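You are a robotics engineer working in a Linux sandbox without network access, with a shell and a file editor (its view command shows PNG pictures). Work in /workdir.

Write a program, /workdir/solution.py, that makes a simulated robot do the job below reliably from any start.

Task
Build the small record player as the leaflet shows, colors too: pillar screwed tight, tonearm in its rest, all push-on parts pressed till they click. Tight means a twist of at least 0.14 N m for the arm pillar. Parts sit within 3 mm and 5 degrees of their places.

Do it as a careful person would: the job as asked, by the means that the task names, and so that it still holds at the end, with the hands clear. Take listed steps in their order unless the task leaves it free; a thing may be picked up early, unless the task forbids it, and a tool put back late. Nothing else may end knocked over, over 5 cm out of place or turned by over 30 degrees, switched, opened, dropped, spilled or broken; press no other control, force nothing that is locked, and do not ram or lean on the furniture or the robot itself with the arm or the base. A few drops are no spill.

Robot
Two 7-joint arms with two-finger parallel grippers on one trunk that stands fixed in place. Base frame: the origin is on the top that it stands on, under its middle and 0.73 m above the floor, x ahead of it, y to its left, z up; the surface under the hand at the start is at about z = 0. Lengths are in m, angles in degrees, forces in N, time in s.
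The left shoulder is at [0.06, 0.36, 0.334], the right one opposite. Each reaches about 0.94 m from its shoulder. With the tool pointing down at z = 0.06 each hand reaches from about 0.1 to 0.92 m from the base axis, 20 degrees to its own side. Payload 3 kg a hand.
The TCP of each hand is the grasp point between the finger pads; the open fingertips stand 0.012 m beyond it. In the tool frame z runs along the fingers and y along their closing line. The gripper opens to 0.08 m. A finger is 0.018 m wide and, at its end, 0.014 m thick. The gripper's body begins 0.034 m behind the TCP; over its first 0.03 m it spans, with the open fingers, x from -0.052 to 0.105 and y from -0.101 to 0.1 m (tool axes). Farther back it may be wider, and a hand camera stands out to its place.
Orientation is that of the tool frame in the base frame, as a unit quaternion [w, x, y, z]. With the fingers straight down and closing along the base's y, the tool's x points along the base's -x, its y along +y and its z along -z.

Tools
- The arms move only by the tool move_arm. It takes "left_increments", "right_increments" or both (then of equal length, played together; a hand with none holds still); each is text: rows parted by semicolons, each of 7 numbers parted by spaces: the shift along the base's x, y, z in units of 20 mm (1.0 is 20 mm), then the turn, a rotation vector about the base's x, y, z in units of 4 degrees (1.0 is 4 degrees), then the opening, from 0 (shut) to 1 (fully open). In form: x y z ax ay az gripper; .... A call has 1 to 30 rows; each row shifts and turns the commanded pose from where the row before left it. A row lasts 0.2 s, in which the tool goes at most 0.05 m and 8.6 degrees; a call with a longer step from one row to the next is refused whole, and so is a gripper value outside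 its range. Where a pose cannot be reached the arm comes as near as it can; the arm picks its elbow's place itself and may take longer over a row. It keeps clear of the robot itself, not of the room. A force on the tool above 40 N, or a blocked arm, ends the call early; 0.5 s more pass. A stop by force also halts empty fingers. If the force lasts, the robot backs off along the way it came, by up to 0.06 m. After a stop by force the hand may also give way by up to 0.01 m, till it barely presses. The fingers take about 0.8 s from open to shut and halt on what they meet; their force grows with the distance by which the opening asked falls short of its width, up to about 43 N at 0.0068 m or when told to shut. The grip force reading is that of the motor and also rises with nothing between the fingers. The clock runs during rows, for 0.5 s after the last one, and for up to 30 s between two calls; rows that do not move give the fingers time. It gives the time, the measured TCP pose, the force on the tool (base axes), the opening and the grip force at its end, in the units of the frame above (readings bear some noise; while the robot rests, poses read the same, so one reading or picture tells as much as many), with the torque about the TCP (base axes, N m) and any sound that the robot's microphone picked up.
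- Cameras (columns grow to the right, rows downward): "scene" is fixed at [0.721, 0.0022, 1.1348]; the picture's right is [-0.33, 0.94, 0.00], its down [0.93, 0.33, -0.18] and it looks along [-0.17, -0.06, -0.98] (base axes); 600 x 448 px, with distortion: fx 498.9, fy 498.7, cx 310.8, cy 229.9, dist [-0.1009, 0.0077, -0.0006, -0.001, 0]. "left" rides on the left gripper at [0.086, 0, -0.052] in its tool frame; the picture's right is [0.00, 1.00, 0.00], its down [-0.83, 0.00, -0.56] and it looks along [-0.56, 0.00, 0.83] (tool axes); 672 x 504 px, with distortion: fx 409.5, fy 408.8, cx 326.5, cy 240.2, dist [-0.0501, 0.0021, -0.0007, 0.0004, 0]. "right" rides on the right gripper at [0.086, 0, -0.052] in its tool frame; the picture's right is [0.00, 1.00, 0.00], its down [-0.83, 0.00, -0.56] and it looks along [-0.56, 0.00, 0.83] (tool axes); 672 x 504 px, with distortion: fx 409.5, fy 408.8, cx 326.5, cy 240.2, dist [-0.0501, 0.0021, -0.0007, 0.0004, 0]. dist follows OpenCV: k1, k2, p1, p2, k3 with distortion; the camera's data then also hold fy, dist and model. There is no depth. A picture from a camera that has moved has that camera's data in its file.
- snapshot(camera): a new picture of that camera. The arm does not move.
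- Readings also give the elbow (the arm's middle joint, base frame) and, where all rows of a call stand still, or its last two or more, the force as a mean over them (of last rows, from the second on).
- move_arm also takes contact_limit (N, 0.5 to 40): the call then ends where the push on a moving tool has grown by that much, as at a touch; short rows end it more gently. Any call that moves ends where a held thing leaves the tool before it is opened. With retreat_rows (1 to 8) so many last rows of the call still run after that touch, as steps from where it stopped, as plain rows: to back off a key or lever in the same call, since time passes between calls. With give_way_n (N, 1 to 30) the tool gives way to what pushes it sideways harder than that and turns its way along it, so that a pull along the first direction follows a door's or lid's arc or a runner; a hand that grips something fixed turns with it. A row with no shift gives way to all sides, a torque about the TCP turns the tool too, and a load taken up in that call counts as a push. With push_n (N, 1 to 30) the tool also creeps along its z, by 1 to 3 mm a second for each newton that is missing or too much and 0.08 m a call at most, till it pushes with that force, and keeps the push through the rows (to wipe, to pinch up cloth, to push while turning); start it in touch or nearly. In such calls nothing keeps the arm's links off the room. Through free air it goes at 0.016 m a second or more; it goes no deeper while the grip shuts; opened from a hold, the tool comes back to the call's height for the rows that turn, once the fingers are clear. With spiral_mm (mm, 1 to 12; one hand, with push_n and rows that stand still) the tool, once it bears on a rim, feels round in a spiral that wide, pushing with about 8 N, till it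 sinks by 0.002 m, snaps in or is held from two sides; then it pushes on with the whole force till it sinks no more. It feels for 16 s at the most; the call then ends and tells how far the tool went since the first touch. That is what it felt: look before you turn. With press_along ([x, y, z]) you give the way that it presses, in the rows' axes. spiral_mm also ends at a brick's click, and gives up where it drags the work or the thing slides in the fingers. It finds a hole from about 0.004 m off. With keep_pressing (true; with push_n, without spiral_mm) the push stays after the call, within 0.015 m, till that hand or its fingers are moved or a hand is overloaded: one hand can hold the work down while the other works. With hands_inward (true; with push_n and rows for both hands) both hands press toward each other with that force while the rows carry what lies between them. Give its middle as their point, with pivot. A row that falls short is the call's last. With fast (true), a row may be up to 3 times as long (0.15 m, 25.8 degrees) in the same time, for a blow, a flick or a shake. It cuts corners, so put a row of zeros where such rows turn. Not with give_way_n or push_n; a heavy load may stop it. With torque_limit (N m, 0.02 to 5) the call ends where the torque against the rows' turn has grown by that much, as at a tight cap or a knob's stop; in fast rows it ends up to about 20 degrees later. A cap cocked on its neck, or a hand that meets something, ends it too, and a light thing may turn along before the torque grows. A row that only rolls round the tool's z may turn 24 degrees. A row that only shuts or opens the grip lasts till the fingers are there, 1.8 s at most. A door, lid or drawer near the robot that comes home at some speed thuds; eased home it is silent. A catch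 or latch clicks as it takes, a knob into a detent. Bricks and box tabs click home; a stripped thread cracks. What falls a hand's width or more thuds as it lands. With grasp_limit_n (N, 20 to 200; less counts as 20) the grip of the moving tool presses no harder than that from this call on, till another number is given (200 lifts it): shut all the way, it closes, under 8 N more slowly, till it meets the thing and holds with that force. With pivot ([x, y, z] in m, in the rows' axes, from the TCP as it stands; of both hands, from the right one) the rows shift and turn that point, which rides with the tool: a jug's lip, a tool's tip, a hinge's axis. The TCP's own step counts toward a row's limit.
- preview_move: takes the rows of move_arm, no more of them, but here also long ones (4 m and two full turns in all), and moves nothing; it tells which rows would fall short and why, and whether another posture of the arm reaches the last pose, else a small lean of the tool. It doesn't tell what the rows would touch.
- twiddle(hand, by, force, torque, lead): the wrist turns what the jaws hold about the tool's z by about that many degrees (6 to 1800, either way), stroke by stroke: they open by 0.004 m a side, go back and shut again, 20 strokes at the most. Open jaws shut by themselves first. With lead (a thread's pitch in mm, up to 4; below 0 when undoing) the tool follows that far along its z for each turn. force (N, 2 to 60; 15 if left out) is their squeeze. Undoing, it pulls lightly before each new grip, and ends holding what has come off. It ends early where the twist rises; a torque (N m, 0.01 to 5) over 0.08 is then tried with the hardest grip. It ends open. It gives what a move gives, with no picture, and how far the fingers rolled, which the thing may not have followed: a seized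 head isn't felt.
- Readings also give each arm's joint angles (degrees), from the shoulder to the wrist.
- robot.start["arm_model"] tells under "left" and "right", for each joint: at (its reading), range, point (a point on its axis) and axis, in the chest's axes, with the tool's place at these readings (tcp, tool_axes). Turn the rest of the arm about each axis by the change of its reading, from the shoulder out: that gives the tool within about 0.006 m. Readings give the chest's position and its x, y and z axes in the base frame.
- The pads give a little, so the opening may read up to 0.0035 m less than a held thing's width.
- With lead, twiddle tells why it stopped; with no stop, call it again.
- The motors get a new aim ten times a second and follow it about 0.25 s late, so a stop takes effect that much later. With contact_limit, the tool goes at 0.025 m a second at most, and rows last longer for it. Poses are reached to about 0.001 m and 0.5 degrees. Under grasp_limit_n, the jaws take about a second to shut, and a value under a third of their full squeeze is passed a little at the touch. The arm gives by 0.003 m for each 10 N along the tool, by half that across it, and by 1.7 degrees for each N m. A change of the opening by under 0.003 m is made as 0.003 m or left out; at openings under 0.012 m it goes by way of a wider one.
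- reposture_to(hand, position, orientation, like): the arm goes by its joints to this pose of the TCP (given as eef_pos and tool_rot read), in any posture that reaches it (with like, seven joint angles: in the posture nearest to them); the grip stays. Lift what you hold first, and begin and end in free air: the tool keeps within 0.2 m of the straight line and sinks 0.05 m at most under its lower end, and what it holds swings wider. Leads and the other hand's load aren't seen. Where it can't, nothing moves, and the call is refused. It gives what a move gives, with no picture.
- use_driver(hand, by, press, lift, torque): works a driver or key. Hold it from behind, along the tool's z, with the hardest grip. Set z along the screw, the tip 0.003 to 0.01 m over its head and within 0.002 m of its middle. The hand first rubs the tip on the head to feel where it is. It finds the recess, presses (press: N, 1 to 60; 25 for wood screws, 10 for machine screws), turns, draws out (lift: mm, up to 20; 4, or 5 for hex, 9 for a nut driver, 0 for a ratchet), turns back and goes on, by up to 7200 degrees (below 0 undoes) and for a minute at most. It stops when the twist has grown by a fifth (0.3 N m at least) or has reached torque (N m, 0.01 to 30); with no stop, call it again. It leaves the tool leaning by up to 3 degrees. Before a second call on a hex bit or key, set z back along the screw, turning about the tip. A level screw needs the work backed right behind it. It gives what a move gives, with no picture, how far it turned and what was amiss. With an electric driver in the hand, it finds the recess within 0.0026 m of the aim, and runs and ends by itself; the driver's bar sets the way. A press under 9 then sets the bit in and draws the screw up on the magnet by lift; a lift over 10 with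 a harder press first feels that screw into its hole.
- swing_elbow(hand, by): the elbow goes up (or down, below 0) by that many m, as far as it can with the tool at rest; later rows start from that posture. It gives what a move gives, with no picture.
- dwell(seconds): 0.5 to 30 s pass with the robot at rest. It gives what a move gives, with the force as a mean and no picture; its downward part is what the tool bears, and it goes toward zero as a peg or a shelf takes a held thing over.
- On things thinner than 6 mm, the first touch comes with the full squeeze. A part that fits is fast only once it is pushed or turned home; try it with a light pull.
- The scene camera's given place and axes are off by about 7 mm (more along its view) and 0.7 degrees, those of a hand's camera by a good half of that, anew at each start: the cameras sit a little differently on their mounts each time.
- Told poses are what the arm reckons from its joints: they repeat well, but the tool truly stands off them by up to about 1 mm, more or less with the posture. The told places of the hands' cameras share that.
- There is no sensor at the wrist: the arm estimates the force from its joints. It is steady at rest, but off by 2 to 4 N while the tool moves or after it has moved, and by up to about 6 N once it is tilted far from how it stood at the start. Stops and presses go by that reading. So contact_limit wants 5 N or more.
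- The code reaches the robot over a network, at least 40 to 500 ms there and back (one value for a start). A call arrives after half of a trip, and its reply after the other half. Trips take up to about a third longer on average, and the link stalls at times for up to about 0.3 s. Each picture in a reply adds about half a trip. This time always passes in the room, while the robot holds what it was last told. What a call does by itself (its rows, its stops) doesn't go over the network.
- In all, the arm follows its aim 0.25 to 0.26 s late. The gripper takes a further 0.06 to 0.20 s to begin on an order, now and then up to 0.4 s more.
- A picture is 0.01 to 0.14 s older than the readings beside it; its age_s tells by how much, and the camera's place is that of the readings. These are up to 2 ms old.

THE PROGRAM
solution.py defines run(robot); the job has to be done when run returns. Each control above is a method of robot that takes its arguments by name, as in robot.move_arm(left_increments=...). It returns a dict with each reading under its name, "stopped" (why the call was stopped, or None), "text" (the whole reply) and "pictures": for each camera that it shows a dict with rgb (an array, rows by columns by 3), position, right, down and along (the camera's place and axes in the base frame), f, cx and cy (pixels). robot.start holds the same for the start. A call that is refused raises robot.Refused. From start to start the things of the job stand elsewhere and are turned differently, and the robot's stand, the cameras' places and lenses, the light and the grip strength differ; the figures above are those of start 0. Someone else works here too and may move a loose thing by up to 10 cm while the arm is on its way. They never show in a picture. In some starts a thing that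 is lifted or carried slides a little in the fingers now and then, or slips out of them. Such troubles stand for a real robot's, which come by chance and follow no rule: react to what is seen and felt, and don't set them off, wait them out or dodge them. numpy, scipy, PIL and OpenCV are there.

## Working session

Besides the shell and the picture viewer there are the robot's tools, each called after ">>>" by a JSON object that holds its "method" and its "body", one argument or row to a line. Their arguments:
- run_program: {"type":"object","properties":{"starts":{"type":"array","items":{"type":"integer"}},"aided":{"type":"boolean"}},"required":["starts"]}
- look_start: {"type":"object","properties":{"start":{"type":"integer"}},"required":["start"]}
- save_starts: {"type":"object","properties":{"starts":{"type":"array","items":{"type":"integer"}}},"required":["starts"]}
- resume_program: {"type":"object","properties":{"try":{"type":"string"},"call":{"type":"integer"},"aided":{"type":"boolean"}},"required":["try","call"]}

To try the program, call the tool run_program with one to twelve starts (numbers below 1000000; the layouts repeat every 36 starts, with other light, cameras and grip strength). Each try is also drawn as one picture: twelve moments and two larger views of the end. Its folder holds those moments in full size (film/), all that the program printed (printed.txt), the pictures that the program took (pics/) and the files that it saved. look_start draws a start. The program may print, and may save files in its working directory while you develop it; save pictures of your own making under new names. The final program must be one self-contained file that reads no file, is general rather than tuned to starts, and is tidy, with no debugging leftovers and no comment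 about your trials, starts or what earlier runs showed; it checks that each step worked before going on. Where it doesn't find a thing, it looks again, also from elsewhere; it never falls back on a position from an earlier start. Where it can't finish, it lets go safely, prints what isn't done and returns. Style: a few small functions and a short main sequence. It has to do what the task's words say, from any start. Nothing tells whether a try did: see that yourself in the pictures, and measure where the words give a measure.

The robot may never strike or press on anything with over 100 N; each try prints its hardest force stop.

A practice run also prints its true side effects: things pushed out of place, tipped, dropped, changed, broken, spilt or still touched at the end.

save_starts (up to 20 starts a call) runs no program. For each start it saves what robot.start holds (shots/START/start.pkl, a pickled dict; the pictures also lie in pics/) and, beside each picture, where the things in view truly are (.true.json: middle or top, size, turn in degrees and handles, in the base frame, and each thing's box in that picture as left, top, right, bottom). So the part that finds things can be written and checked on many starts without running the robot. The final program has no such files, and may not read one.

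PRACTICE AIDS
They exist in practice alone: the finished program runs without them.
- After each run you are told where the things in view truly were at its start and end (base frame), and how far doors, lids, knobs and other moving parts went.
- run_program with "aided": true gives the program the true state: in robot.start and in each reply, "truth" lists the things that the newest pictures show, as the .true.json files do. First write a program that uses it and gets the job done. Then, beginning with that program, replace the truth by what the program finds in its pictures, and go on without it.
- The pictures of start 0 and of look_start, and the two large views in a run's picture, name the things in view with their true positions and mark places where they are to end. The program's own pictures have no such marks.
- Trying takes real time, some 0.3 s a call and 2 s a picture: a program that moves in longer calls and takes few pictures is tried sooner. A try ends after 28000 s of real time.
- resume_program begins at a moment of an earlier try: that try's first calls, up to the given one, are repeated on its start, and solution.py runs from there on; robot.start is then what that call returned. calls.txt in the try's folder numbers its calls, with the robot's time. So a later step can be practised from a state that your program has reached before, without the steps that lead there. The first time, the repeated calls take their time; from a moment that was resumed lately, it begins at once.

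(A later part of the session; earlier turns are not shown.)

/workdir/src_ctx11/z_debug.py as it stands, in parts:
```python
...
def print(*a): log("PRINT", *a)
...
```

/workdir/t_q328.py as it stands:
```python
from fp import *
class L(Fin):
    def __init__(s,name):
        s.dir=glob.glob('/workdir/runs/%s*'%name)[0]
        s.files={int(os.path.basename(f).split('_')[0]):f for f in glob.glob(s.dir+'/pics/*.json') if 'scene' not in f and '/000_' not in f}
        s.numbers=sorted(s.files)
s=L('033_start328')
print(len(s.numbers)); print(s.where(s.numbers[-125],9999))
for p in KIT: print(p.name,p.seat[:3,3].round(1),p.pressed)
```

>>> {"method": "run_program", "body": {
  "starts": [333,334,335,336,337,338,339,340,341,342]
}}

```text
start 333: the program ran to its end; ended at 1515 s after 802 calls; force stops 0; side effects: none; picture: runs/034_start333/film.png
truly, at the start (base frame, m): idler wheel middle [0.674, -0.137, 0.014], turned -128.0 degrees; bearing bush middle [0.651, -0.208, 0.02], turned 67.0 degrees; player platter middle [0.439, -0.297, 0.031], turned 90.0 degrees; record weight middle [0.645, -0.36, 0.018], turned 172.0 degrees; kit tonearm middle [0.447, 0.222, 0.02], turned 90.0 degrees; counterweight middle [0.686, 0.385, 0.016], turned -78.0 degrees; speaker unit middle [0.599, 0.464, 0.013], turned 66.0 degrees; motor pulley middle [0.569, -0.398, 0.016], turned 163.0 degrees; idler cap middle [0.659, -0.28, 0.014], turned 54.0 degrees; arm pillar middle [0.676, -0.002, 0.023], turned -104.0 degrees; arm rest middle [0.598, 0.329, 0.017], turned 6.0 degrees; pivot cap middle [0.435, 0.285, 0.016], turned -30.0 degrees; speaker grille middle [0.328, 0.292, 0.015], turned -27.0 degrees; ribbed knob middle [0.641, 0.222, 0.019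], turned -73.0 degrees; ribbed knob middle [0.684, 0.278, 0.019], turned -6.0 degrees; player plinth middle [0.516, 0.0, 0.058], turned 90.0 degrees
truly, at the end (base frame, m): player platter middle [0.515, -0.072, 0.07], turned 93.0 degrees; record weight middle [0.515, -0.072, 0.101], turned -151.0 degrees; kit tonearm middle [0.503, 0.056, 0.085], turned 91.0 degrees; counterweight middle [0.428, 0.055, 0.088], turned -75.0 degrees; arm pillar middle [0.46, 0.056, 0.073], turned 1.0 degrees; arm rest middle [0.535, 0.056, 0.061], turned 90.0 degrees; pivot cap middle [0.461, 0.056, 0.099], turned -30.0 degrees; speaker grille middle [0.475, 0.125, 0.054], turned -15.0 degrees; ribbed knob middle [0.57, 0.097, 0.055], turned -62.0 degrees; ribbed knob middle [0.57, 0.143, 0.055], turned -6.0 degrees; address label middle [0.41, -0.51, 0.077], turned 90.0 degrees; red shorts middle [0.346, 0.579, 0.034], its own corners (two of the hem, then the upper outer ends) [[0.392, 0.569, 0.001], [0.383, 0.698, 0.001], [0.279, 0.697, 0.005], [0.253, 0.549, 0.002]], the middle of its top edge [0.326, 0.655, 0.001], 18% lying open; label feeder middle [0.384, -0.51, 0.04], turned 90.0 degrees; carton leaflet middle [0.191, -0.83, 0.135], turned 90.0 degrees; small brown carton back top flap middle [0.451, -0.74, 0.013], turned to 0.0 degrees (shut 90.0, open 0.0); treat box middle [0.552, -0.555, 0.018], turned 93.0 degrees
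truly, parts that move: small brown carton back top flap turns from 90 (shut) to 0 (open) degrees: 0 at the start, 0 to 0 on the way, 0 at the end
Trying again: the grille is not where it was
Trying again: the left arm did not get where it was sent: None

start 334: the program ran to its end; ended at 1751 s after 893 calls; force stops 0; side effects: none; picture: runs/034_start334/film.png
truly, at the start (base frame, m): idler wheel middle [0.665, 0.043, 0.014], turned -94.0 degrees; bearing bush middle [0.53, -0.362, 0.012], turned 143.0 degrees; player platter middle [0.439, -0.247, 0.031], turned 90.0 degrees; record weight middle [0.661, -0.243, 0.018], turned -107.0 degrees; kit tonearm middle [0.704, 0.198, 0.02], turned 7.0 degrees; counterweight middle [0.632, 0.365, 0.016], turned -91.0 degrees; speaker unit middle [0.662, 0.426, 0.022], turned 143.0 degrees; motor pulley middle [0.677, -0.067, 0.016], turned 102.0 degrees; idler cap middle [0.378, -0.034, 0.014], turned -78.0 degrees; arm pillar middle [0.449, 0.334, 0.023], turned 81.0 degrees; arm rest middle [0.372, 0.4, 0.017], turned -62.0 degrees; pivot cap middle [0.393, 0.336, 0.016], turned 22.0 degrees; speaker grille middle [0.506, 0.409, 0.018], turned 7.0 degrees; ribbed knob middle [0.57, 0.292, 0.019], turned -13.0 degrees; ribbed knob middle [0.349, 0.317, 0.019], turned 125.0 degrees; player plinth middle [0.516, 0.05, 0.058], turned 90.0 degrees
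truly, at the end (base frame, m): player platter middle [0.516, -0.022, 0.07], turned 119.0 degrees; record weight middle [0.516, -0.022, 0.101], turned -93.0 degrees; kit tonearm middle [0.504, 0.106, 0.085], turned 91.0 degrees; counterweight middle [0.428, 0.105, 0.088], turned -89.0 degrees; arm pillar middle [0.461, 0.106, 0.073], turned 75.0 degrees; arm rest middle [0.536, 0.106, 0.061], turned -90.0 degrees; pivot cap middle [0.461, 0.106, 0.098], turned 64.0 degrees; speaker grille middle [0.476, 0.175, 0.054], turned 10.0 degrees; ribbed knob middle [0.571, 0.147, 0.055], turned -12.0 degrees; ribbed knob middle [0.571, 0.193, 0.055], turned 125.0 degrees; red shorts middle [0.346, 0.629, 0.034], its own corners (two of the hem, then the upper outer ends) [[0.392, 0.619, 0.001], [0.383, 0.748, 0.001], [0.279, 0.747, 0.005], [0.253, 0.599, 0.002]], the middle of its top edge [0.326, 0.705, 0.001], 18% lying open; address label middle [0.41, -0.46, 0.077], turned 90.0 degrees; carton leaflet middle [0.191, -0.78, 0.135], turned 90.0 degrees; label feeder middle [0.384, -0.46, 0.04], turned 90.0 degrees; small brown carton back top flap middle [0.451, -0.69, 0.013], turned to 0.0 degrees (shut 90.0, open 0.0); small brown carton back wall middle [0.54, -0.69, 0.013], turned to 178.0 degrees (shut 90.0, open 0.0)
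truly, parts that move: small brown carton back top flap turns from 90 (shut) to 0 (open) degrees: 0 at the start, 0 to 0 on the way, 0 at the end; small brown carton back wall turns from 90 (shut) to 0 (open) degrees: 178 at the start, 178 to 178 on the way, 178 at the end
Trying again: the motor pulley did not go onto its seat
Trying again: the idler wheel is not where it was
Trying again: the right arm did not get where it was sent: stopped in row 4 (right hand): the held thing left the tool; the commanded pose is now the measured one
Trying again: the right arm did not get where it was sent: stopped in row 2 (right hand): the held thing left the tool; the commanded pose is now the measured one

start 335: the program ran to its end; ended at 1637 s after 702 calls; force stops 0; side effects: none; picture: runs/034_start335/film.png
truly, at the start (base frame, m): idler wheel middle [0.706, -0.18, 0.014], turned -35.0 degrees; bearing bush middle [0.666, -0.259, 0.02], turned 96.0 degrees; player platter middle [0.439, -0.297, 0.031], turned 90.0 degrees; record weight middle [0.593, -0.267, 0.018], turned -168.0 degrees; kit tonearm middle [0.447, 0.222, 0.02], turned 90.0 degrees; counterweight middle [0.627, 0.339, 0.016], turned 78.0 degrees; speaker unit middle [0.573, 0.441, 0.013], turned 126.0 degrees; motor pulley middle [0.693, -0.051, 0.016], turned -124.0 degrees; idler cap middle [0.671, -0.365, 0.014], turned 161.0 degrees; arm pillar middle [0.39, 0.274, 0.023], turned 127.0 degrees; arm rest middle [0.466, 0.393, 0.017], turned -86.0 degrees; pivot cap middle [0.703, 0.245, 0.016], turned 1.0 degrees; speaker grille middle [0.468, 0.314, 0.018], turned 0.0 degrees; ribbed knob middle [0.577, 0.225, 0.019], turned -87.0 degrees; ribbed knob middle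 [0.681, 0.157, 0.019], turned 167.0 degrees; player plinth middle [0.516, 0.0, 0.058], turned 90.0 degrees
truly, at the end (base frame, m): player platter middle [0.516, -0.072, 0.07], turned 88.0 degrees; record weight middle [0.515, -0.072, 0.101], turned -165.0 degrees; kit tonearm middle [0.503, 0.056, 0.085], turned 90.0 degrees; counterweight middle [0.428, 0.056, 0.088], turned 74.0 degrees; arm pillar middle [0.46, 0.056, 0.073], turned -49.0 degrees; arm rest middle [0.535, 0.056, 0.061], turned -90.0 degrees; pivot cap middle [0.461, 0.056, 0.098], turned 2.0 degrees; speaker grille middle [0.475, 0.125, 0.054], turned -50.0 degrees; ribbed knob middle [0.57, 0.097, 0.055], turned -80.0 degrees; ribbed knob middle [0.57, 0.143, 0.055], turned -176.0 degrees; address label middle [0.41, -0.51, 0.077], turned 90.0 degrees; red shorts middle [0.346, 0.579, 0.034], its own corners (two of the hem, then the upper outer ends) [[0.392, 0.569, 0.001], [0.383, 0.698, 0.001], [0.279, 0.697, 0.005], [0.253, 0.549, 0.002]], the middle of its top edge [0.326, 0.655, 0.001], 18% lying open; label feeder middle [0.384, -0.51, 0.04], turned 90.0 degrees; carton leaflet middle [0.191, -0.83, 0.135], turned 90.0 degrees; small brown carton right top flap middle [0.455, -0.71, 0.006], turned to -0.0 degrees (shut 90.0, open 0.0); small brown carton back top flap middle [0.451, -0.74, 0.013], turned to 0.0 degrees (shut 90.0, open 0.0)
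truly, parts that move: small brown carton right top flap turns from 90 (shut) to 0 (open) degrees: -0 at the start, -0 to -0 on the way, -0 at the end; small brown carton back top flap turns from 90 (shut) to 0 (open) degrees: 0 at the start, 0 to 0 on the way, 0 at the end

start 336: the program ran to its end; ended at 1747 s after 835 calls; force stops 1, the hardest at 40 N; side effects: none; picture: runs/034_start336/film.png
truly, at the start (base frame, m): idler wheel middle [0.609, -0.36, 0.014], turned -89.0 degrees; bearing bush middle [0.56, -0.411, 0.016], turned 45.0 degrees; player platter middle [0.401, -0.33, 0.031], turned 93.0 degrees; record weight middle [0.59, -0.285, 0.018], turned 150.0 degrees; kit tonearm middle [0.447, 0.222, 0.02], turned 90.0 degrees; counterweight middle [0.592, 0.456, 0.007], turned 75.0 degrees; speaker unit middle [0.383, 0.444, 0.013], turned 7.0 degrees; motor pulley middle [0.704, -0.394, 0.016], turned -123.0 degrees; idler cap middle [0.711, 0.07, 0.014], turned 175.0 degrees; arm pillar middle [0.683, 0.193, 0.023], turned -82.0 degrees; arm rest middle [0.38, 0.412, 0.009], turned 0.0 degrees; pivot cap middle [0.694, 0.137, 0.016], turned -47.0 degrees; speaker grille middle [0.461, 0.301, 0.018], turned -124.0 degrees; ribbed knob middle [0.591, 0.22, 0.019], turned 90.0 degrees; ribbed knob middle [0.368, 0.051, 0.019], turned -173.0 degrees; player plinth middle [0.516, 0.0, 0.058], turned 90.0 degrees
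truly, at the end (base frame, m): player platter middle [0.514, -0.075, 0.07], turned 91.0 degrees; record weight middle [0.513, -0.075, 0.101], turned 144.0 degrees; kit tonearm middle [0.5, 0.053, 0.085], turned 91.0 degrees; counterweight middle [0.425, 0.051, 0.088], turned 75.0 degrees; arm pillar middle [0.457, 0.052, 0.073], turned 155.0 degrees; arm rest middle [0.532, 0.053, 0.061], turned 91.0 degrees; pivot cap middle [0.457, 0.052, 0.098], turned -53.0 degrees; speaker grille middle [0.472, 0.121, 0.054], turned -161.0 degrees; ribbed knob middle [0.567, 0.094, 0.055], turned 90.0 degrees; ribbed knob middle [0.566, 0.14, 0.055], turned 166.0 degrees; address label middle [0.41, -0.51, 0.077], turned 90.0 degrees; red shorts middle [0.346, 0.579, 0.034], its own corners (two of the hem, then the upper outer ends) [[0.392, 0.569, 0.001], [0.383, 0.698, 0.001], [0.279, 0.697, 0.005], [0.253, 0.549, 0.002]], the middle of its top edge [0.326, 0.655, 0.001], 18% lying open; label feeder middle [0.384, -0.51, 0.04], turned 90.0 degrees; carton leaflet middle [0.191, -0.83, 0.135], turned 90.0 degrees; small brown carton back top flap middle [0.451, -0.74, 0.013], turned to 0.0 degrees (shut 90.0, open 0.0); treat box middle [0.552, -0.555, 0.018], turned 93.0 degrees
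truly, parts that move: small brown carton back top flap turns from 90 (shut) to 0 (open) degrees: 0 at the start, 0 to 0 on the way, 0 at the end

start 337: the program ran to its end; ended at 1823 s after 812 calls; force stops 0; side effects: none; picture: runs/034_start337/film.png
truly, at the start (base frame, m): idler wheel middle [0.656, -0.303, 0.014], turned 144.0 degrees; bearing bush middle [0.645, -0.061, 0.02], turned -31.0 degrees; player platter middle [0.439, -0.297, 0.031], turned 90.0 degrees; record weight middle [0.569, -0.372, 0.018], turned 104.0 degrees; kit tonearm middle [0.398, 0.241, 0.02], turned 93.0 degrees; counterweight middle [0.52, 0.379, 0.016], turned -167.0 degrees; speaker unit middle [0.65, 0.416, 0.018], turned 61.0 degrees; motor pulley middle [0.456, -0.411, 0.008], turned 138.0 degrees; idler cap middle [0.626, -0.22, 0.014], turned 128.0 degrees; arm pillar middle [0.702, 0.32, 0.023], turned 129.0 degrees; arm rest middle [0.596, 0.337, 0.017], turned 115.0 degrees; pivot cap middle [0.668, 0.221, 0.016], turned -101.0 degrees; speaker grille middle [0.325, 0.356, 0.014], turned 145.0 degrees; ribbed knob middle [0.617, 0.226, 0.019], turned 3.0 degrees; ribbed knob middle [0.719, 0.424, 0.012], turned 163.0 degrees; player plinth middle [0.516, 0.0, 0.058], turned 90.0 degrees
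truly, at the end (base frame, m): player platter middle [0.516, -0.072, 0.07], turned 84.0 degrees; record weight middle [0.515, -0.072, 0.101], turned 113.0 degrees; kit tonearm middle [0.503, 0.056, 0.085], turned 89.0 degrees; counterweight middle [0.428, 0.057, 0.088], turned -164.0 degrees; arm pillar middle [0.461, 0.056, 0.073], turned -42.0 degrees; arm rest middle [0.536, 0.056, 0.061], turned 90.0 degrees; pivot cap middle [0.461, 0.056, 0.098], turned -102.0 degrees; speaker grille middle [0.476, 0.125, 0.054], turned 125.0 degrees; ribbed knob middle [0.571, 0.097, 0.055], turned 5.0 degrees; ribbed knob middle [0.57, 0.143, 0.055], turned 70.0 degrees; address label middle [0.41, -0.51, 0.077], turned 90.0 degrees; red shorts middle [0.346, 0.579, 0.034], its own corners (two of the hem, then the upper outer ends) [[0.392, 0.569, 0.001], [0.383, 0.698, 0.001], [0.279, 0.697, 0.005], [0.253, 0.549, 0.002]], the middle of its top edge [0.326, 0.655, 0.001], 18% lying open; label feeder middle [0.384, -0.51, 0.04], turned 90.0 degrees; carton leaflet middle [0.191, -0.83, 0.135], turned 90.0 degrees; small brown carton back top flap middle [0.451, -0.74, 0.013], turned to 0.0 degrees (shut 90.0, open 0.0); treat box middle [0.552, -0.555, 0.018], turned 93.0 degrees
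truly, parts that move: small brown carton back top flap turns from 90 (shut) to 0 (open) degrees: 0 at the start, 0 to 0 on the way, 0 at the end

start 338: the program ran to its end; ended at 1701 s after 846 calls; force stops 0; side effects: none; picture: runs/034_start338/film.png
truly, at the start (base frame, m): idler wheel middle [0.675, -0.066, 0.014], turned 20.0 degrees; bearing bush middle [0.593, -0.412, 0.016], turned 7.0 degrees; player platter middle [0.439, -0.297, 0.031], turned 90.0 degrees; record weight middle [0.625, -0.358, 0.018], turned -77.0 degrees; kit tonearm middle [0.425, 0.249, 0.02], turned 87.0 degrees; counterweight middle [0.505, 0.472, 0.007], turned 173.0 degrees; motor pulley middle [0.714, -0.272, 0.016], turned -53.0 degrees; idler cap middle [0.694, 0.083, 0.014], turned 131.0 degrees; arm pillar middle [0.687, 0.012, 0.023], turned 140.0 degrees; arm rest middle [0.387, 0.284, 0.017], turned -112.0 degrees; pivot cap middle [0.657, 0.119, 0.016], turned 179.0 degrees; speaker grille middle [0.459, 0.345, 0.018], turned 132.0 degrees; ribbed knob middle [0.653, 0.165, 0.019], turned -125.0 degrees; ribbed knob middle [0.709, 0.31, 0.019], turned 151.0 degrees; player plinth middle [0.516, 0.0, 0.058], turned 90.0 degrees; brown project board middle [0.531, 0.0, 0.012], turned 90.0 degrees
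truly, at the end (base frame, m): player platter middle [0.516, -0.072, 0.07], turned 85.0 degrees; record weight middle [0.517, -0.072, 0.101], turned -60.0 degrees; kit tonearm middle [0.505, 0.056, 0.085], turned 91.0 degrees; counterweight middle [0.43, 0.055, 0.088], turned -150.0 degrees; arm pillar middle [0.461, 0.056, 0.073], turned -17.0 degrees; arm rest middle [0.536, 0.056, 0.061], turned 90.0 degrees; pivot cap middle [0.461, 0.056, 0.098], turned -179.0 degrees; speaker grille middle [0.476, 0.125, 0.054], turned 168.0 degrees; ribbed knob middle [0.571, 0.097, 0.055], turned -93.0 degrees; ribbed knob middle [0.571, 0.143, 0.055], turned 146.0 degrees; address label middle [0.41, -0.51, 0.077], turned 90.0 degrees; red shorts middle [0.346, 0.579, 0.034], its own corners (two of the hem, then the upper outer ends) [[0.392, 0.569, 0.001], [0.383, 0.698, 0.001], [0.279, 0.697, 0.005], [0.253, 0.549, 0.002]], the middle of its top edge [0.326, 0.655, 0.001], 18% lying open; label feeder middle [0.384, -0.51, 0.04], turned 90.0 degrees; carton leaflet middle [0.191, -0.83, 0.135], turned 90.0 degrees; small brown carton right top flap middle [0.455, -0.71, 0.006], turned to -0.0 degrees (shut 90.0, open 0.0); small brown carton back top flap middle [0.451, -0.74, 0.013], turned to 0.0 degrees (shut 90.0, open 0.0)
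truly, parts that move: small brown carton right top flap turns from 90 (shut) to 0 (open) degrees: -0 at the start, -0 to -0 on the way, -0 at the end; small brown carton back top flap turns from 90 (shut) to 0 (open) degrees: 0 at the start, 0 to 0 on the way, 0 at the end

start 339: the program ran to its end; ended at 1456 s after 739 calls; force stops 0; side effects: none; picture: runs/034_start339/film.png
truly, at the start (base frame, m): idler wheel middle [0.67, -0.149, 0.014], turned -113.0 degrees; bearing bush middle [0.643, 0.02, 0.02], turned -22.0 degrees; player platter middle [0.355, -0.282, 0.029], turned -100.0 degrees; record weight middle [0.559, -0.181, 0.018], turned -144.0 degrees; kit tonearm middle [0.428, 0.277, 0.02], turned -113.0 degrees; counterweight middle [0.558, 0.542, 0.007], turned 176.0 degrees; speaker unit middle [0.698, 0.381, 0.022], turned 110.0 degrees; motor pulley middle [0.677, -0.036, 0.016], turned 142.0 degrees; idler cap middle [0.615, -0.149, 0.014], turned 178.0 degrees; arm pillar middle [0.658, 0.087, 0.023], turned -157.0 degrees; arm rest middle [0.518, 0.349, 0.017], turned 113.0 degrees; pivot cap middle [0.663, 0.182, 0.016], turned -142.0 degrees; speaker grille middle [0.432, 0.431, 0.018], turned -24.0 degrees; ribbed knob middle [0.591, 0.27, 0.019], turned 90.0 degrees; ribbed knob middle [0.383, 0.193, 0.019], turned -172.0 degrees; red shorts middle [0.346, 0.629, 0.034], its own corners (two of the hem, then the upper outer ends) [[0.392, 0.619, 0.001], [0.383, 0.748, 0.001], [0.279, 0.747, 0.005], [0.253, 0.599, 0.002]], the middle of its top edge [0.326, 0.705, 0.001], 18% lying open
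truly, at the end (base frame, m): player platter middle [0.516, -0.023, 0.07], turned -97.0 degrees; record weight middle [0.516, -0.022, 0.101], turned -142.0 degrees; kit tonearm middle [0.504, 0.106, 0.085], turned 91.0 degrees; counterweight middle [0.429, 0.105, 0.088], turned 178.0 degrees; arm pillar middle [0.461, 0.106, 0.073], turned -20.0 degrees; arm rest middle [0.536, 0.106, 0.061], turned -90.0 degrees; pivot cap middle [0.461, 0.106, 0.098], turned -135.0 degrees; speaker grille middle [0.476, 0.175, 0.054], turned -20.0 degrees; ribbed knob middle [0.571, 0.147, 0.055], turned 104.0 degrees; ribbed knob middle [0.571, 0.193, 0.055], turned -123.0 degrees; red shorts middle [0.346, 0.629, 0.034], its own corners (two of the hem, then the upper outer ends) [[0.392, 0.619, 0.001], [0.383, 0.748, 0.001], [0.279, 0.747, 0.005], [0.253, 0.599, 0.002]], the middle of its top edge [0.326, 0.705, 0.001], 18% lying open; address label middle [0.41, -0.46, 0.077], turned 90.0 degrees; carton leaflet middle [0.191, -0.78, 0.135], turned 90.0 degrees; label feeder middle [0.384, -0.46, 0.04], turned 90.0 degrees; small brown carton back top flap middle [0.451, -0.69, 0.013], turned to 0.0 degrees (shut 90.0, open 0.0); small brown carton back wall middle [0.54, -0.69, 0.013], turned to 178.0 degrees (shut 90.0, open 0.0)
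truly, parts that move: small brown carton back top flap turns from 90 (shut) to 0 (open) degrees: 0 at the start, 0 to 0 on the way, 0 at the end; small brown carton back wall turns from 90 (shut) to 0 (open) degrees: 178 at the start, 178 to 178 on the way, 178 at the end

start 340: the program ran to its end; ended at 1943 s after 846 calls; force stops 0; side effects: none; picture: runs/034_start340/film.png
truly, at the start (base frame, m): idler wheel middle [0.693, -0.275, 0.014], turned 179.0 degrees; bearing bush middle [0.663, -0.442, 0.02], turned -98.0 degrees; player platter middle [0.436, -0.437, 0.031], turned -92.0 degrees; record weight middle [0.568, -0.377, 0.018], turned -5.0 degrees; kit tonearm middle [0.459, 0.173, 0.02], turned 82.0 degrees; counterweight middle [0.673, 0.199, 0.016], turned -51.0 degrees; speaker unit middle [0.506, 0.309, 0.019], turned 164.0 degrees; idler cap middle [0.663, -0.496, 0.014], turned 132.0 degrees; arm pillar middle [0.698, 0.114, 0.023], turned 116.0 degrees; arm rest middle [0.562, 0.292, 0.017], turned 118.0 degrees; pivot cap middle [0.709, 0.268, 0.016], turned -149.0 degrees; speaker grille middle [0.543, 0.386, 0.009], turned -6.0 degrees; ribbed knob middle [0.572, 0.117, 0.019], turned -109.0 degrees; ribbed knob middle [0.706, -0.082, 0.019], turned 132.0 degrees; player plinth middle [0.516, -0.1, 0.058], turned 90.0 degrees; brown project board middle [0.531, -0.1, 0.012], turned 90.0 degrees
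truly, at the end (base frame, m): player platter middle [0.517, -0.172, 0.07], turned -90.0 degrees; record weight middle [0.517, -0.172, 0.101], turned 2.0 degrees; kit tonearm middle [0.504, -0.044, 0.085], turned 91.0 degrees; counterweight middle [0.429, -0.046, 0.088], turned -57.0 degrees; arm pillar middle [0.461, -0.044, 0.073], turned 67.0 degrees; arm rest middle [0.536, -0.044, 0.061], turned -90.0 degrees; pivot cap middle [0.461, -0.044, 0.098], turned -147.0 degrees; speaker grille middle [0.476, 0.025, 0.054], turned 5.0 degrees; ribbed knob middle [0.571, -0.003, 0.055], turned -110.0 degrees; ribbed knob middle [0.571, 0.043, 0.055], turned 162.0 degrees; address label middle [0.41, -0.61, 0.077], turned 90.0 degrees; label feeder middle [0.384, -0.61, 0.04], turned 90.0 degrees; red shorts middle [0.346, 0.479, 0.034], its own corners (two of the hem, then the upper outer ends) [[0.392, 0.469, 0.001], [0.383, 0.598, 0.001], [0.279, 0.597, 0.005], [0.253, 0.449, 0.002]], the middle of its top edge [0.326, 0.555, 0.001], 18% lying open; treat box middle [0.552, -0.655, 0.018], turned 93.0 degrees; toy fish middle [0.553, -0.565, 0.013], turned 175.0 degrees; small brown carton right top flap middle [0.455, -0.81, 0.006], turned to -0.0 degrees (shut 90.0, open 0.0)
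truly, parts that move: small brown carton right top flap turns from 90 (shut) to 0 (open) degrees: -0 at the start, -0 to -0 on the way, -0 at the end
Trying again: the left arm did not get where it was sent: stopped in row 3 (left hand): the arm was blocked; the commanded pose is now the measured one
Trying again: the left arm did not get where it was sent: stopped (left hand): the held thing left the tool; the commanded pose is now the measured one

start 341: the program ran to its end; ended at 1525 s after 773 calls; force stops 0; side effects: none; picture: runs/034_start341/film.png
truly, at the start (base frame, m): idler wheel middle [0.756, -0.318, 0.014], turned -81.0 degrees; bearing bush middle [0.413, 0.068, 0.02], turned 34.0 degrees; player platter middle [0.489, -0.247, 0.031], turned 90.0 degrees; record weight middle [0.664, -0.32, 0.018], turned 65.0 degrees; kit tonearm middle [0.497, 0.272, 0.02], turned 90.0 degrees; counterweight middle [0.47, 0.444, 0.016], turned -87.0 degrees; speaker unit middle [0.538, 0.51, 0.013], turned -53.0 degrees; motor pulley middle [0.756, -0.176, 0.016], turned -72.0 degrees; idler cap middle [0.708, 0.119, 0.014], turned -65.0 degrees; arm pillar middle [0.667, 0.323, 0.023], turned -55.0 degrees; arm rest middle [0.429, 0.432, 0.017], turned -87.0 degrees; pivot cap middle [0.591, 0.323, 0.016], turned -172.0 degrees; speaker grille middle [0.716, 0.408, 0.018], turned 91.0 degrees; ribbed knob middle [0.669, 0.278, 0.019], turned 24.0 degrees; ribbed knob middle [0.454, 0.333, 0.019], turned -88.0 degrees; player plinth middle [0.566, 0.05, 0.058], turned 90.0 degrees
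truly, at the end (base frame, m): player platter middle [0.565, -0.022, 0.07], turned 89.0 degrees; record weight middle [0.565, -0.023, 0.101], turned 61.0 degrees; kit tonearm middle [0.553, 0.106, 0.085], turned 91.0 degrees; counterweight middle [0.478, 0.105, 0.088], turned -27.0 degrees; arm pillar middle [0.51, 0.105, 0.073], turned 27.0 degrees; arm rest middle [0.585, 0.105, 0.061], turned 89.0 degrees; pivot cap middle [0.51, 0.105, 0.098], turned -157.0 degrees; speaker grille middle [0.525, 0.174, 0.054], turned 90.0 degrees; ribbed knob middle [0.62, 0.146, 0.055], turned 32.0 degrees; ribbed knob middle [0.621, 0.192, 0.055], turned -87.0 degrees; carton leaflet middle [0.241, -0.78, 0.135], turned 90.0 degrees; red shorts middle [0.396, 0.629, 0.034], its own corners (two of the hem, then the upper outer ends) [[0.442, 0.619, 0.001], [0.433, 0.748, 0.001], [0.329, 0.747, 0.005], [0.303, 0.599, 0.002]], the middle of its top edge [0.376, 0.705, 0.001], 18% lying open; address label middle [0.46, -0.46, 0.077], turned 90.0 degrees; label feeder middle [0.434, -0.46, 0.04], turned 90.0 degrees; small brown carton back top flap middle [0.501, -0.69, 0.013], turned to 0.0 degrees (shut 90.0, open 0.0); small brown carton right top flap middle [0.505, -0.66, 0.006], turned to -0.0 degrees (shut 90.0, open 0.0)
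truly, parts that move: small brown carton back top flap turns from 90 (shut) to 0 (open) degrees: 0 at the start, 0 to 0 on the way, 0 at the end; small brown carton right top flap turns from 90 (shut) to 0 (open) degrees: -0 at the start, -0 to -0 on the way, -0 at the end

start 342: the program ran to its end; ended at 1809 s after 832 calls; force stops 0; side effects: none; picture: runs/034_start342/film.png
truly, at the start (base frame, m): idler wheel middle [0.707, -0.098, 0.014], turned -63.0 degrees; bearing bush middle [0.568, -0.24, 0.02], turned 93.0 degrees; player platter middle [0.439, -0.297, 0.031], turned 90.0 degrees; record weight middle [0.581, -0.338, 0.018], turned 23.0 degrees; kit tonearm middle [0.492, 0.271, 0.02], turned -176.0 degrees; counterweight middle [0.428, 0.409, 0.009], turned 179.0 degrees; speaker unit middle [0.652, 0.353, 0.022], turned 173.0 degrees; motor pulley middle [0.726, -0.393, 0.007], turned 4.0 degrees; arm pillar middle [0.37, 0.14, 0.023], turned -156.0 degrees; arm rest middle [0.551, 0.399, 0.017], turned 20.0 degrees; pivot cap middle [0.709, 0.38, 0.016], turned -2.0 degrees; speaker grille middle [0.334, 0.293, 0.015], turned -135.0 degrees; ribbed knob middle [0.652, 0.169, 0.019], turned -66.0 degrees; ribbed knob middle [0.693, 0.23, 0.019], turned 134.0 degrees; player plinth middle [0.516, 0.0, 0.058], turned 90.0 degrees; brown project board middle [0.531, 0.0, 0.012], turned 90.0 degrees
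truly, at the end (base frame, m): player platter middle [0.515, -0.071, 0.07], turned 89.0 degrees; record weight middle [0.516, -0.072, 0.101], turned 27.0 degrees; kit tonearm middle [0.504, 0.057, 0.085], turned 90.0 degrees; counterweight middle [0.428, 0.056, 0.088], turned -124.0 degrees; arm pillar middle [0.461, 0.056, 0.073], turned 13.0 degrees; arm rest middle [0.536, 0.056, 0.061], turned 90.0 degrees; pivot cap middle [0.461, 0.056, 0.098], turned -1.0 degrees; speaker grille middle [0.476, 0.125, 0.054], turned -138.0 degrees; ribbed knob middle [0.571, 0.097, 0.055], turned 8.0 degrees; ribbed knob middle [0.571, 0.143, 0.055], turned 141.0 degrees; address label middle [0.41, -0.51, 0.077], turned 90.0 degrees; red shorts middle [0.346, 0.579, 0.034], its own corners (two of the hem, then the upper outer ends) [[0.392, 0.569, 0.001], [0.383, 0.698, 0.001], [0.279, 0.697, 0.005], [0.253, 0.549, 0.002]], the middle of its top edge [0.326, 0.655, 0.001], 18% lying open; label feeder middle [0.384, -0.51, 0.04], turned 90.0 degrees; carton leaflet middle [0.191, -0.83, 0.135], turned 90.0 degrees; small brown carton right top flap middle [0.455, -0.71, 0.006], turned to -0.0 degrees (shut 90.0, open 0.0); small brown carton back top flap middle [0.451, -0.74, 0.013], turned to 0.0 degrees (shut 90.0, open 0.0)
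truly, parts that move: small brown carton right top flap turns from 90 (shut) to 0 (open) degrees: -0 at the start, -0 to -0 on the way, -0 at the end; small brown carton back top flap turns from 90 (shut) to 0 (open) degrees: 0 at the start, 0 to 0 on the way, 0 at the end
Trying again: the left arm did not get where it was sent: stopped (left hand): the held thing left the tool; the commanded pose is now the measured one
```

```bash
cd /workdir && export OMP_NUM_THREADS=1 OPENBLAS_NUM_THREADS=1 && cat > t_end.py <<'E'
import glob,os,cv2,numpy as np,sys
tiles=[]
for d in sorted(glob.glob('runs/%s_start*'%sys.argv[1])):
    fs=sorted((f for f in glob.glob(d+'/pics/*.png') if 'scene' not in f),key=lambda f:int(os.path.basename(f).split('_')[0]))
    im=cv2.resize(cv2.imread(fs[-2]),(400,300),interpolation=cv2.INTER_AREA); cv2.putText(im,d[-3:],(5,22),0,0.7,(0,0,255),2); tiles.append(im)
tiles+=[tiles[0]*0]*(-len(tiles)%4)
cv2.imwrite('tmp/ends.png',np.vstack([np.hstack(tiles[k:k+4]) for k in range(0,len(tiles),4)]))
E
python t_end.py 034; sed -i "s/033_start328/034_start340/; s/s.numbers\[-125\]/0/; /for p in KIT/d" t_q328.py; python t_q328.py; ls runs/034_start340/film; ls runs/034_start340/pics | grep -c scene
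```

```text
257
3l(429,259,419 l30) 4r(430,-260,419 l29) 9r(513,-104,220 l0) 12r(514,-104,263 l21) 14r(514,-104,219 l0) 17r(514,-104,263 l21) 19r(514,-433,229 l0) 22r(514,-434,229 l0) 24r(514,-433,229 l0) 27r(514,-434,230 l0) 32l(513,-104,219 l0) 35l(513,-104,264 l22) 37l(513,-104,219 l0) 40l(513,-104,264 l22) 43l(513,225,230 l0) 45l(513,225,229 l0) 48l(513,225,229 l0) 50l(513,225,229 l0) 54r(662,-443,77 l0) 57r(662,-443,76 l0) 59r(662,-443,76 l0) 62r(662,-442,76 l0) 67r(663,-443,71 l0) 70r(663,-443,35 l0) 75r(515,-174,145 l0) 85r(517,-172,118 l0) 87r(517,-172,118 l0) 90r(517,-171,117 l0) 92r(517,-172,118 l0) 94r(423,-298,87 l0) 97r(423,-298,86 l0) 99r(423,-298,87 l0) 101r(423,-298,87 l0) 108l(423,-295,60 l12) 112l(426,-295,28 l12) 116l(515,61,73 l64) 126l(515,50,110 l0) 128l(516,50,110 l0) 130l(515,49,110 l0) 132l(516,50,109 l0) 141r(518,50,96 l0) 144r(518,52,60 l0) 148r(463,-201,87 l0) 161r(462,-201,148 l0) 163r(463,-201,107 l0) 165r(463,-200,148 l0) 167r(463,-200,108 l0) 179r(462,-201,149 l0) 181r(462,-201,108 l0) 183r(462,-200,148 l0) 185r(462,-201,109 l0) 190r(692,-275,64 l0) 192r(692,-276,63 l0) 194r(692,-276,63 l0) 196r(692,-276,63 l0) 201r(693,-276,58 l0) 204r(694,-275,23 l0) 208r(454,-172,89 l0) 216r(454,-172,99 l0) 218r(455,-172,139 l0) 221r(454,-172,99 l0) 223r(454,-172,139 l0) 226r(662,-495,66 l0) 229r(662,-495,105 l0) 232r(662,-496,65 l0) 235r(662,-495,105 l0) 240r(663,-496,60 l0) 243r(663,-497,24 l0) 247r(455,-173,88 l0) 256r(454,-172,109 l0) 258r(454,-172,149 l0) 261r(453,-172,108 l0) 263r(454,-172,148 l0) 265r(436,-438,98 l0) 267r(436,-438,97 l0) 270r(436,-438,97 l0) 272r(436,-437,97 l0) 276r(436,-438,83 l0) 279r(436,-437,48 l0) 283r(516,-173,115 l0) 293r(517,-172,138 l0) 295r(517,-172,137 l0) 297r(517,-172,138 l0) 299r(517,-171,138 l0) 303r(568,-378,71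 l0) 305r(568,-378,71 l0) 307r(567,-378,71 l0) 309r(567,-378,71 l0) 313r(568,-377,58 l0) 316r(569,-377,23 l0) 321r(517,-172,134 l0) 328r(517,-171,156 l0) 330r(517,-171,155 l0) 332r(517,-171,155 l0) 334r(517,-172,156 l0) 339l(561,290,68 l0) 341l(561,290,68 l0) 343l(561,289,68 l0) 345l(561,290,68 l0) 350l(568,294,59 l29) 353l(569,294,24 l29) 369l(561,290,68 l0) 371l(561,290,68 l0) 373l(561,290,68 l0) 375l(561,290,68 l0) 379l(566,292,58 l47) 383l(566,292,24 l47) 387l(399,226,67 l42) 395l(393,217,111 l0) 397l(394,216,111 l0) 399l(394,217,110 l0) 402l(394,217,110 l0) 406l(395,218,104 l0) 409l(395,219,69 l0) 413l(536,-44,117 l0) 424l(535,-45,133 l0) 426l(535,-45,133 l0) 428l(534,-45,133 l0) 430l(535,-45,133 l0) 432l(699,110,79 l0) 434l(698,110,79 l0) 436l(699,110,79 l0) 438l(698,109,78 l0) 443l(695,112,69 l42) 446l(701,114,28 l42) 451l(592,-50,80 l47) 461r(590,-56,144 l0) 463r(590,-57,143 l0) 466r(590,-56,144 l0) 468r(590,-56,144 l0) 472r(591,-56,106 l0) 475r(591,-57,71 l0) 479r(460,-45,94 l0) 489r(461,-44,143 l0) 491r(461,-45,143 l0) 493r(462,-45,143 l0) 495r(462,-44,143 l0) 502l(456,171,71 l0) 504l(456,171,70 l0) 506l(456,170,70 l0) 508l(456,170,71 l0) 515r(422,172,56 l0) 518r(422,173,21 l0) 523r(460,-398,36 l0) 531r(496,-401,72 l0) 533r(496,-402,72 l0) 535r(496,-401,73 l0) 537r(496,-401,73 l0) 541r(455,-396,59 l0) 544r(454,-397,23 l0) 548r(461,-45,127 l0) 555r(504,-45,138 l0) 557r(504,-45,137 l0) 560r(504,-45,138 l0) 562r(504,-45,138 l0) 567l(672,197,66 l0) 569l(672,197,66 l0) 571l(672,197,66 l0) 573l(671,197,66 l0) 577l(672,197,57 l0) 580l(672,196,22 l0) 584l(428,-45,121 l0) 592l(426,-46,138 l0) 594l(426,-46,138 l0) 596l(427,-46,138 l0) 598l(426,-46,138 l0) 600l(707,266,66 l0) 602l(706,266,66 l0) 604l(706,266,66 l0) 606l(706,265,66 l0) 610l(708,266,58 l0) 613l(707,266,24 l0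) 617l(459,-44,128 l0) 628l(459,-45,149 l0) 630l(459,-45,149 l0) 632l(459,-45,148 l0) 634l(459,-45,148 l0) 644l(459,-45,150 l0) 646l(459,-46,150 l0) 648l(460,-45,149 l0) 650l(459,-46,149 l0) 652l(505,307,85 l0) 654l(504,307,85 l0) 657l(504,307,85 l0) 659l(504,307,85 l0) 663l(505,316,70 l26) 666l(505,314,31 l26) 670l(474,23,84 l0) 678l(475,24,101 l0) 682l(474,22,121 l0) 684l(474,23,101 l0) 688l(475,22,120 l0) 693r(705,-83,73 l0) 696r(705,-83,73 l0) 698r(705,-83,74 l0) 700r(705,-83,73 l0) 704r(706,-82,61 l0) 707r(707,-82,26 l0) 711r(570,42,85 l0) 719r(571,42,109 l0) 721r(571,42,109 l0) 723r(571,41,109 l0) 725r(571,41,110 l0) 736r(571,42,111 l0) 738r(571,42,110 l0) 740r(571,42,111 l0) 742r(571,42,111 l0) 747l(571,114,93 l0) 750l(570,115,75 l0) 752l(570,114,93 l0) 755l(570,115,73 l0) 759l(571,115,62 l0) 762l(570,115,26 l0) 766l(570,-2,87 l0) 774l(570,-3,129 l0) 776l(570,-4,130 l0) 779l(570,-3,129 l0) 781l(570,-4,129 l0) 792l(570,-4,130 l0) 794l(569,-4,130 l0) 796l(569,-4,130 l0) 798l(570,-4,130 l0) 800l(542,384,62 l0) 804l(542,384,83 l0) 808l(541,383,62 l0) 812l(542,384,83 l0) 817l(542,384,51 l0) 820l(542,384,15 l0) 829l(429,259,420 l29) 830r(430,-260,420 l29) 833r(482,-116,220 l0) 835r(482,-116,263 l22) 837r(482,-116,219 l0) 839r(481,-116,263 l22) 841r(482,-446,230 l0) 843r(482,-446,229 l0) 845r(482,-446,230 l0) 847r(482,-446,230 l0) 851l(481,-116,219 l0) 853l(480,-116,263 l21) 855l(481,-116,219 l0) 857l(481,-115,264 l22) 859l(480,213,230 l0) 861l(481,213,229 l0) 864l(481,213,229 l0) 866l(481,213,229 l0) 868l(535,152,71 l0) 870l(534,152,71 l0) 872l(534,151,71 l0) 874l(535,151,71 l0) 878l(535,151,63 l0) 881l(534,153,29 l0) 885l(475,22,90 l0) 894l(474,23,108 l0) 898l(475,22,128 l0) 901l(475,23,107 l0) 905l(475,24,128 l0)
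00_0s.png
01_41s.png
02_134s.png
03_195s.png
04_312s.png
05_438s.png
06_671s.png
07_930s.png
08_1202s.png
09_1412s.png
10_1738s.png
11_1943s.png
2
```

View /workdir/tmp/ends.png

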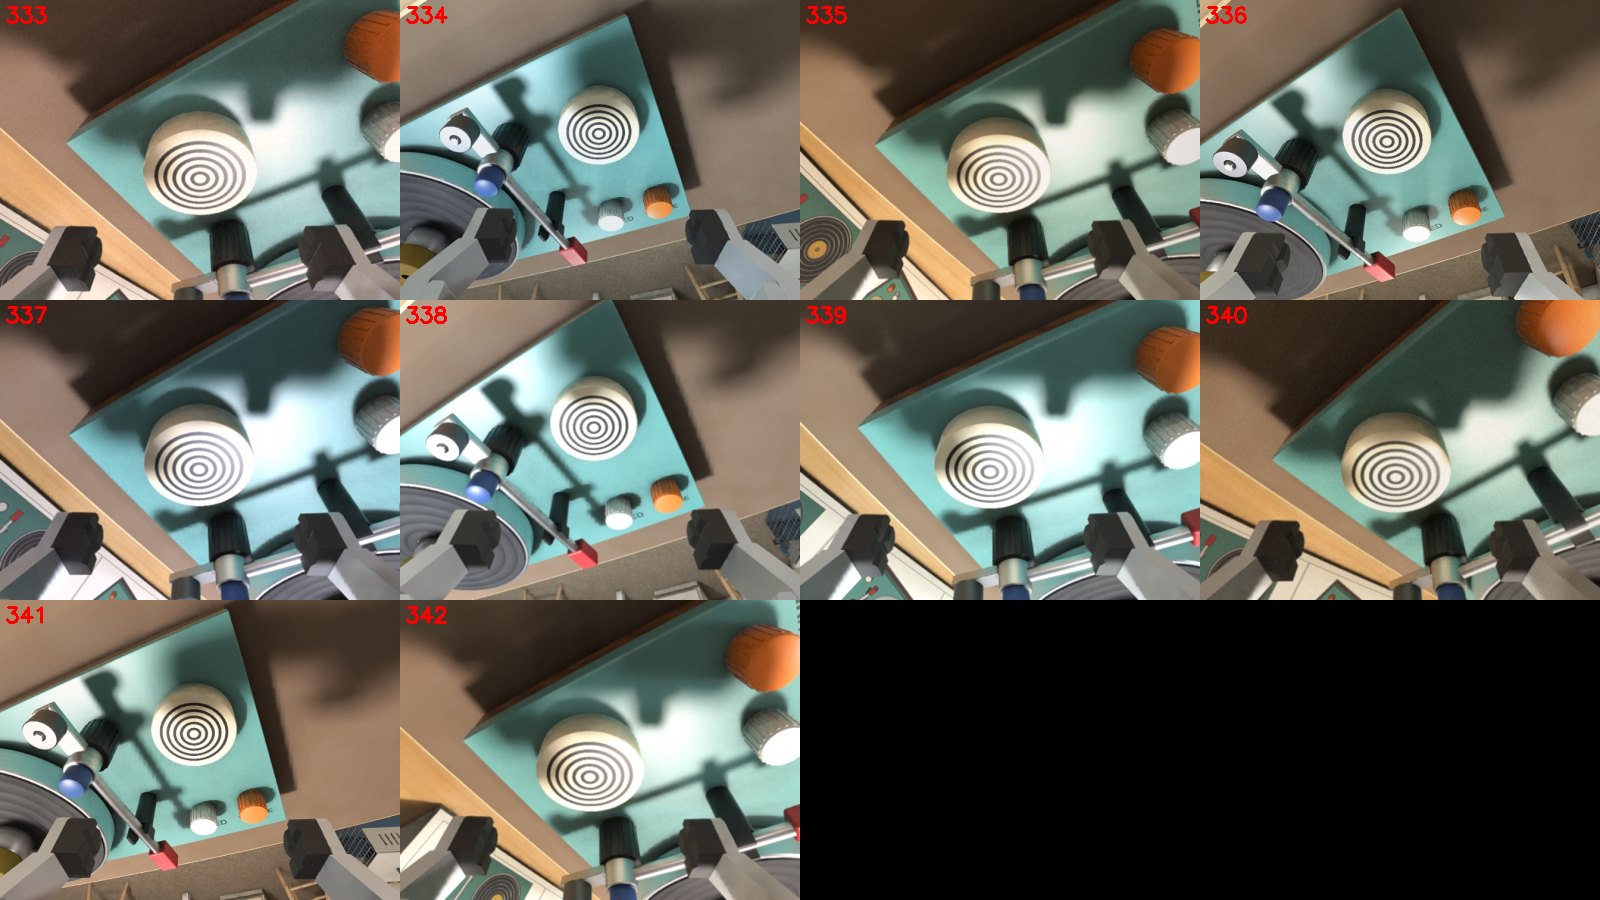

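View /workdir/runs/034_start340/film.png

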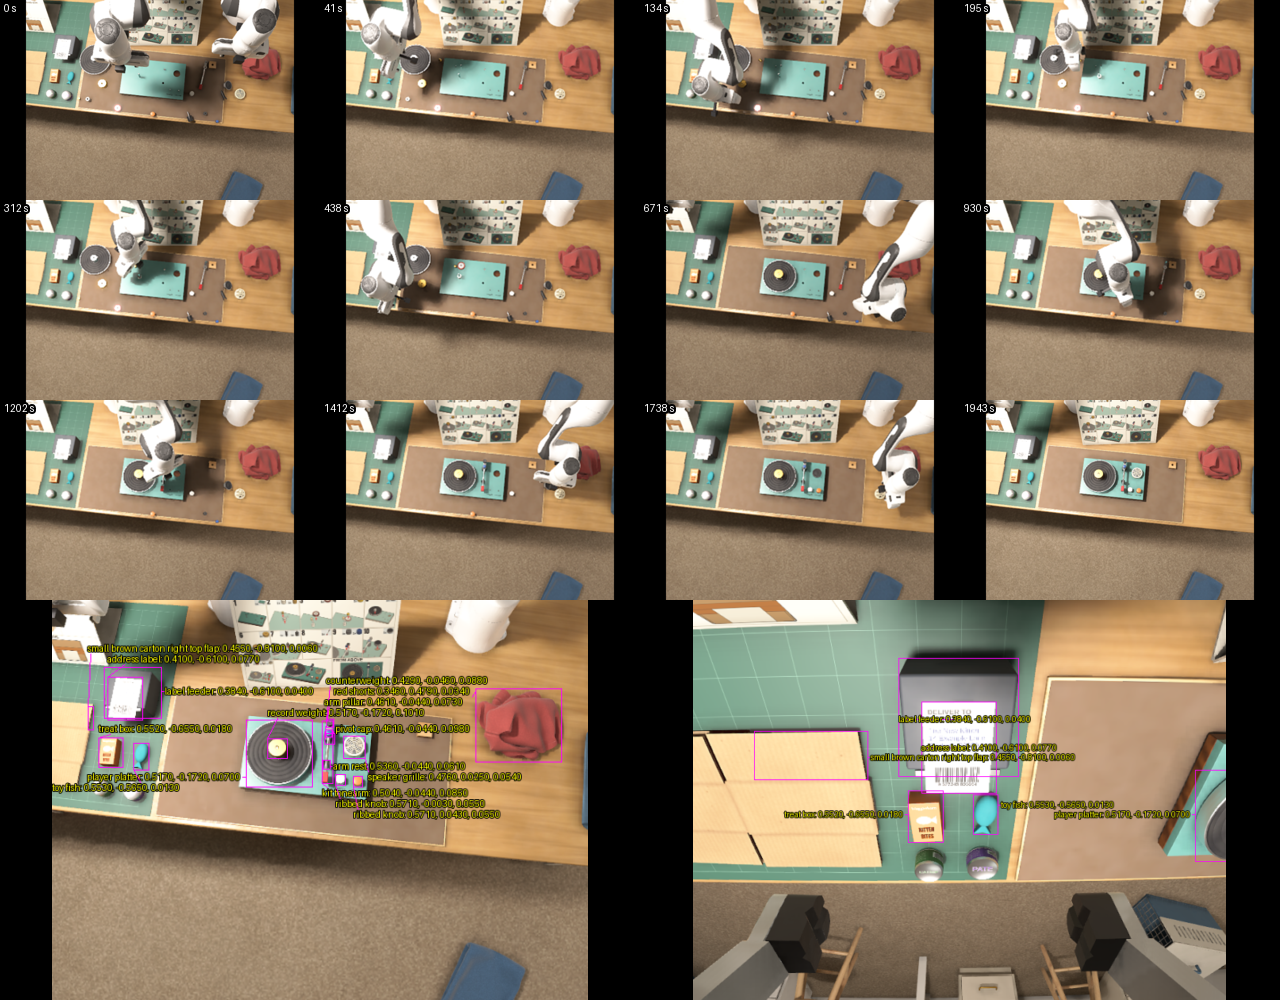

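```bash
cd /workdir && export OMP_NUM_THREADS=1 OPENBLAS_NUM_THREADS=1 && python - <<'E'
import glob,os
d='runs/034_start340'
ns=sorted(int(os.path.basename(f).split('_')[0]) for f in glob.glob(d+'/pics/*.json') if 'scene' not in f and '/000_' not in f)
calls=[l.split() for l in open(d+'/calls.txt')]
snaps=[c for c in calls if c[3].startswith('snap')]
m={int(c[0]):n for c,n in zip(snaps,ns)}
lo=[k for k,n in m.items() if n==345][0]; hi=[k for k,n in m.items() if n==395][0]
for c in calls[lo-1:hi]: print(*c,m.get(int(c[0]),''))
E
cat > tmp/m.py <<'E'
import cv2,numpy as np,glob
ims=[cv2.imread(glob.glob('/workdir/runs/034_start340/pics/%03d_left.png'%n)[0]) for n in (350,353,369,387)]
cv2.imwrite('/workdir/tmp/m.png',np.vstack([np.hstack(ims[:2]),np.hstack(ims[2:])]))
E
python tmp/m.py
```

```text
304 655.6 s snapshot 345
305 663.8 s move_arm 
306 670.7 s reposture_to 
307 672.2 s move_arm 
308 672.6 s snapshot 350
309 676.1 s move_arm 
310 677.6 s move_arm 
311 678.0 s snapshot 353
312 680.1 s move_arm 
313 685.4 s reposture_to 
314 687.0 s move_arm 
315 688.5 s move_arm 
316 689.8 s move_arm 
317 695.3 s reposture_to 
318 697.2 s move_arm 
319 698.6 s move_arm 
320 700.7 s move_arm 
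321 702.1 s move_arm 
322 703.9 s move_arm 
323 705.6 s move_arm 
324 707.2 s move_arm 
325 714.1 s reposture_to 
326 714.5 s snapshot 369
327 717.9 s reposture_to 
328 718.4 s snapshot 371
329 721.8 s reposture_to 
330 722.2 s snapshot 373
331 725.7 s reposture_to 
332 726.1 s snapshot 375
333 734.3 s move_arm 
334 740.0 s reposture_to 
335 741.5 s move_arm 
336 742.0 s snapshot 379
337 745.4 s move_arm 
338 746.8 s move_arm 
339 747.3 s snapshot 383
340 749.2 s move_arm 
341 754.9 s reposture_to 
342 756.2 s move_arm 
343 756.6 s snapshot 387
344 758.2 s move_arm 
345 761.7 s move_arm 
346 763.4 s move_arm 
347 765.0 s move_arm 
348 766.7 s move_arm 
349 773.4 s reposture_to 
350 774.7 s move_arm 
351 775.1 s snapshot 395
```

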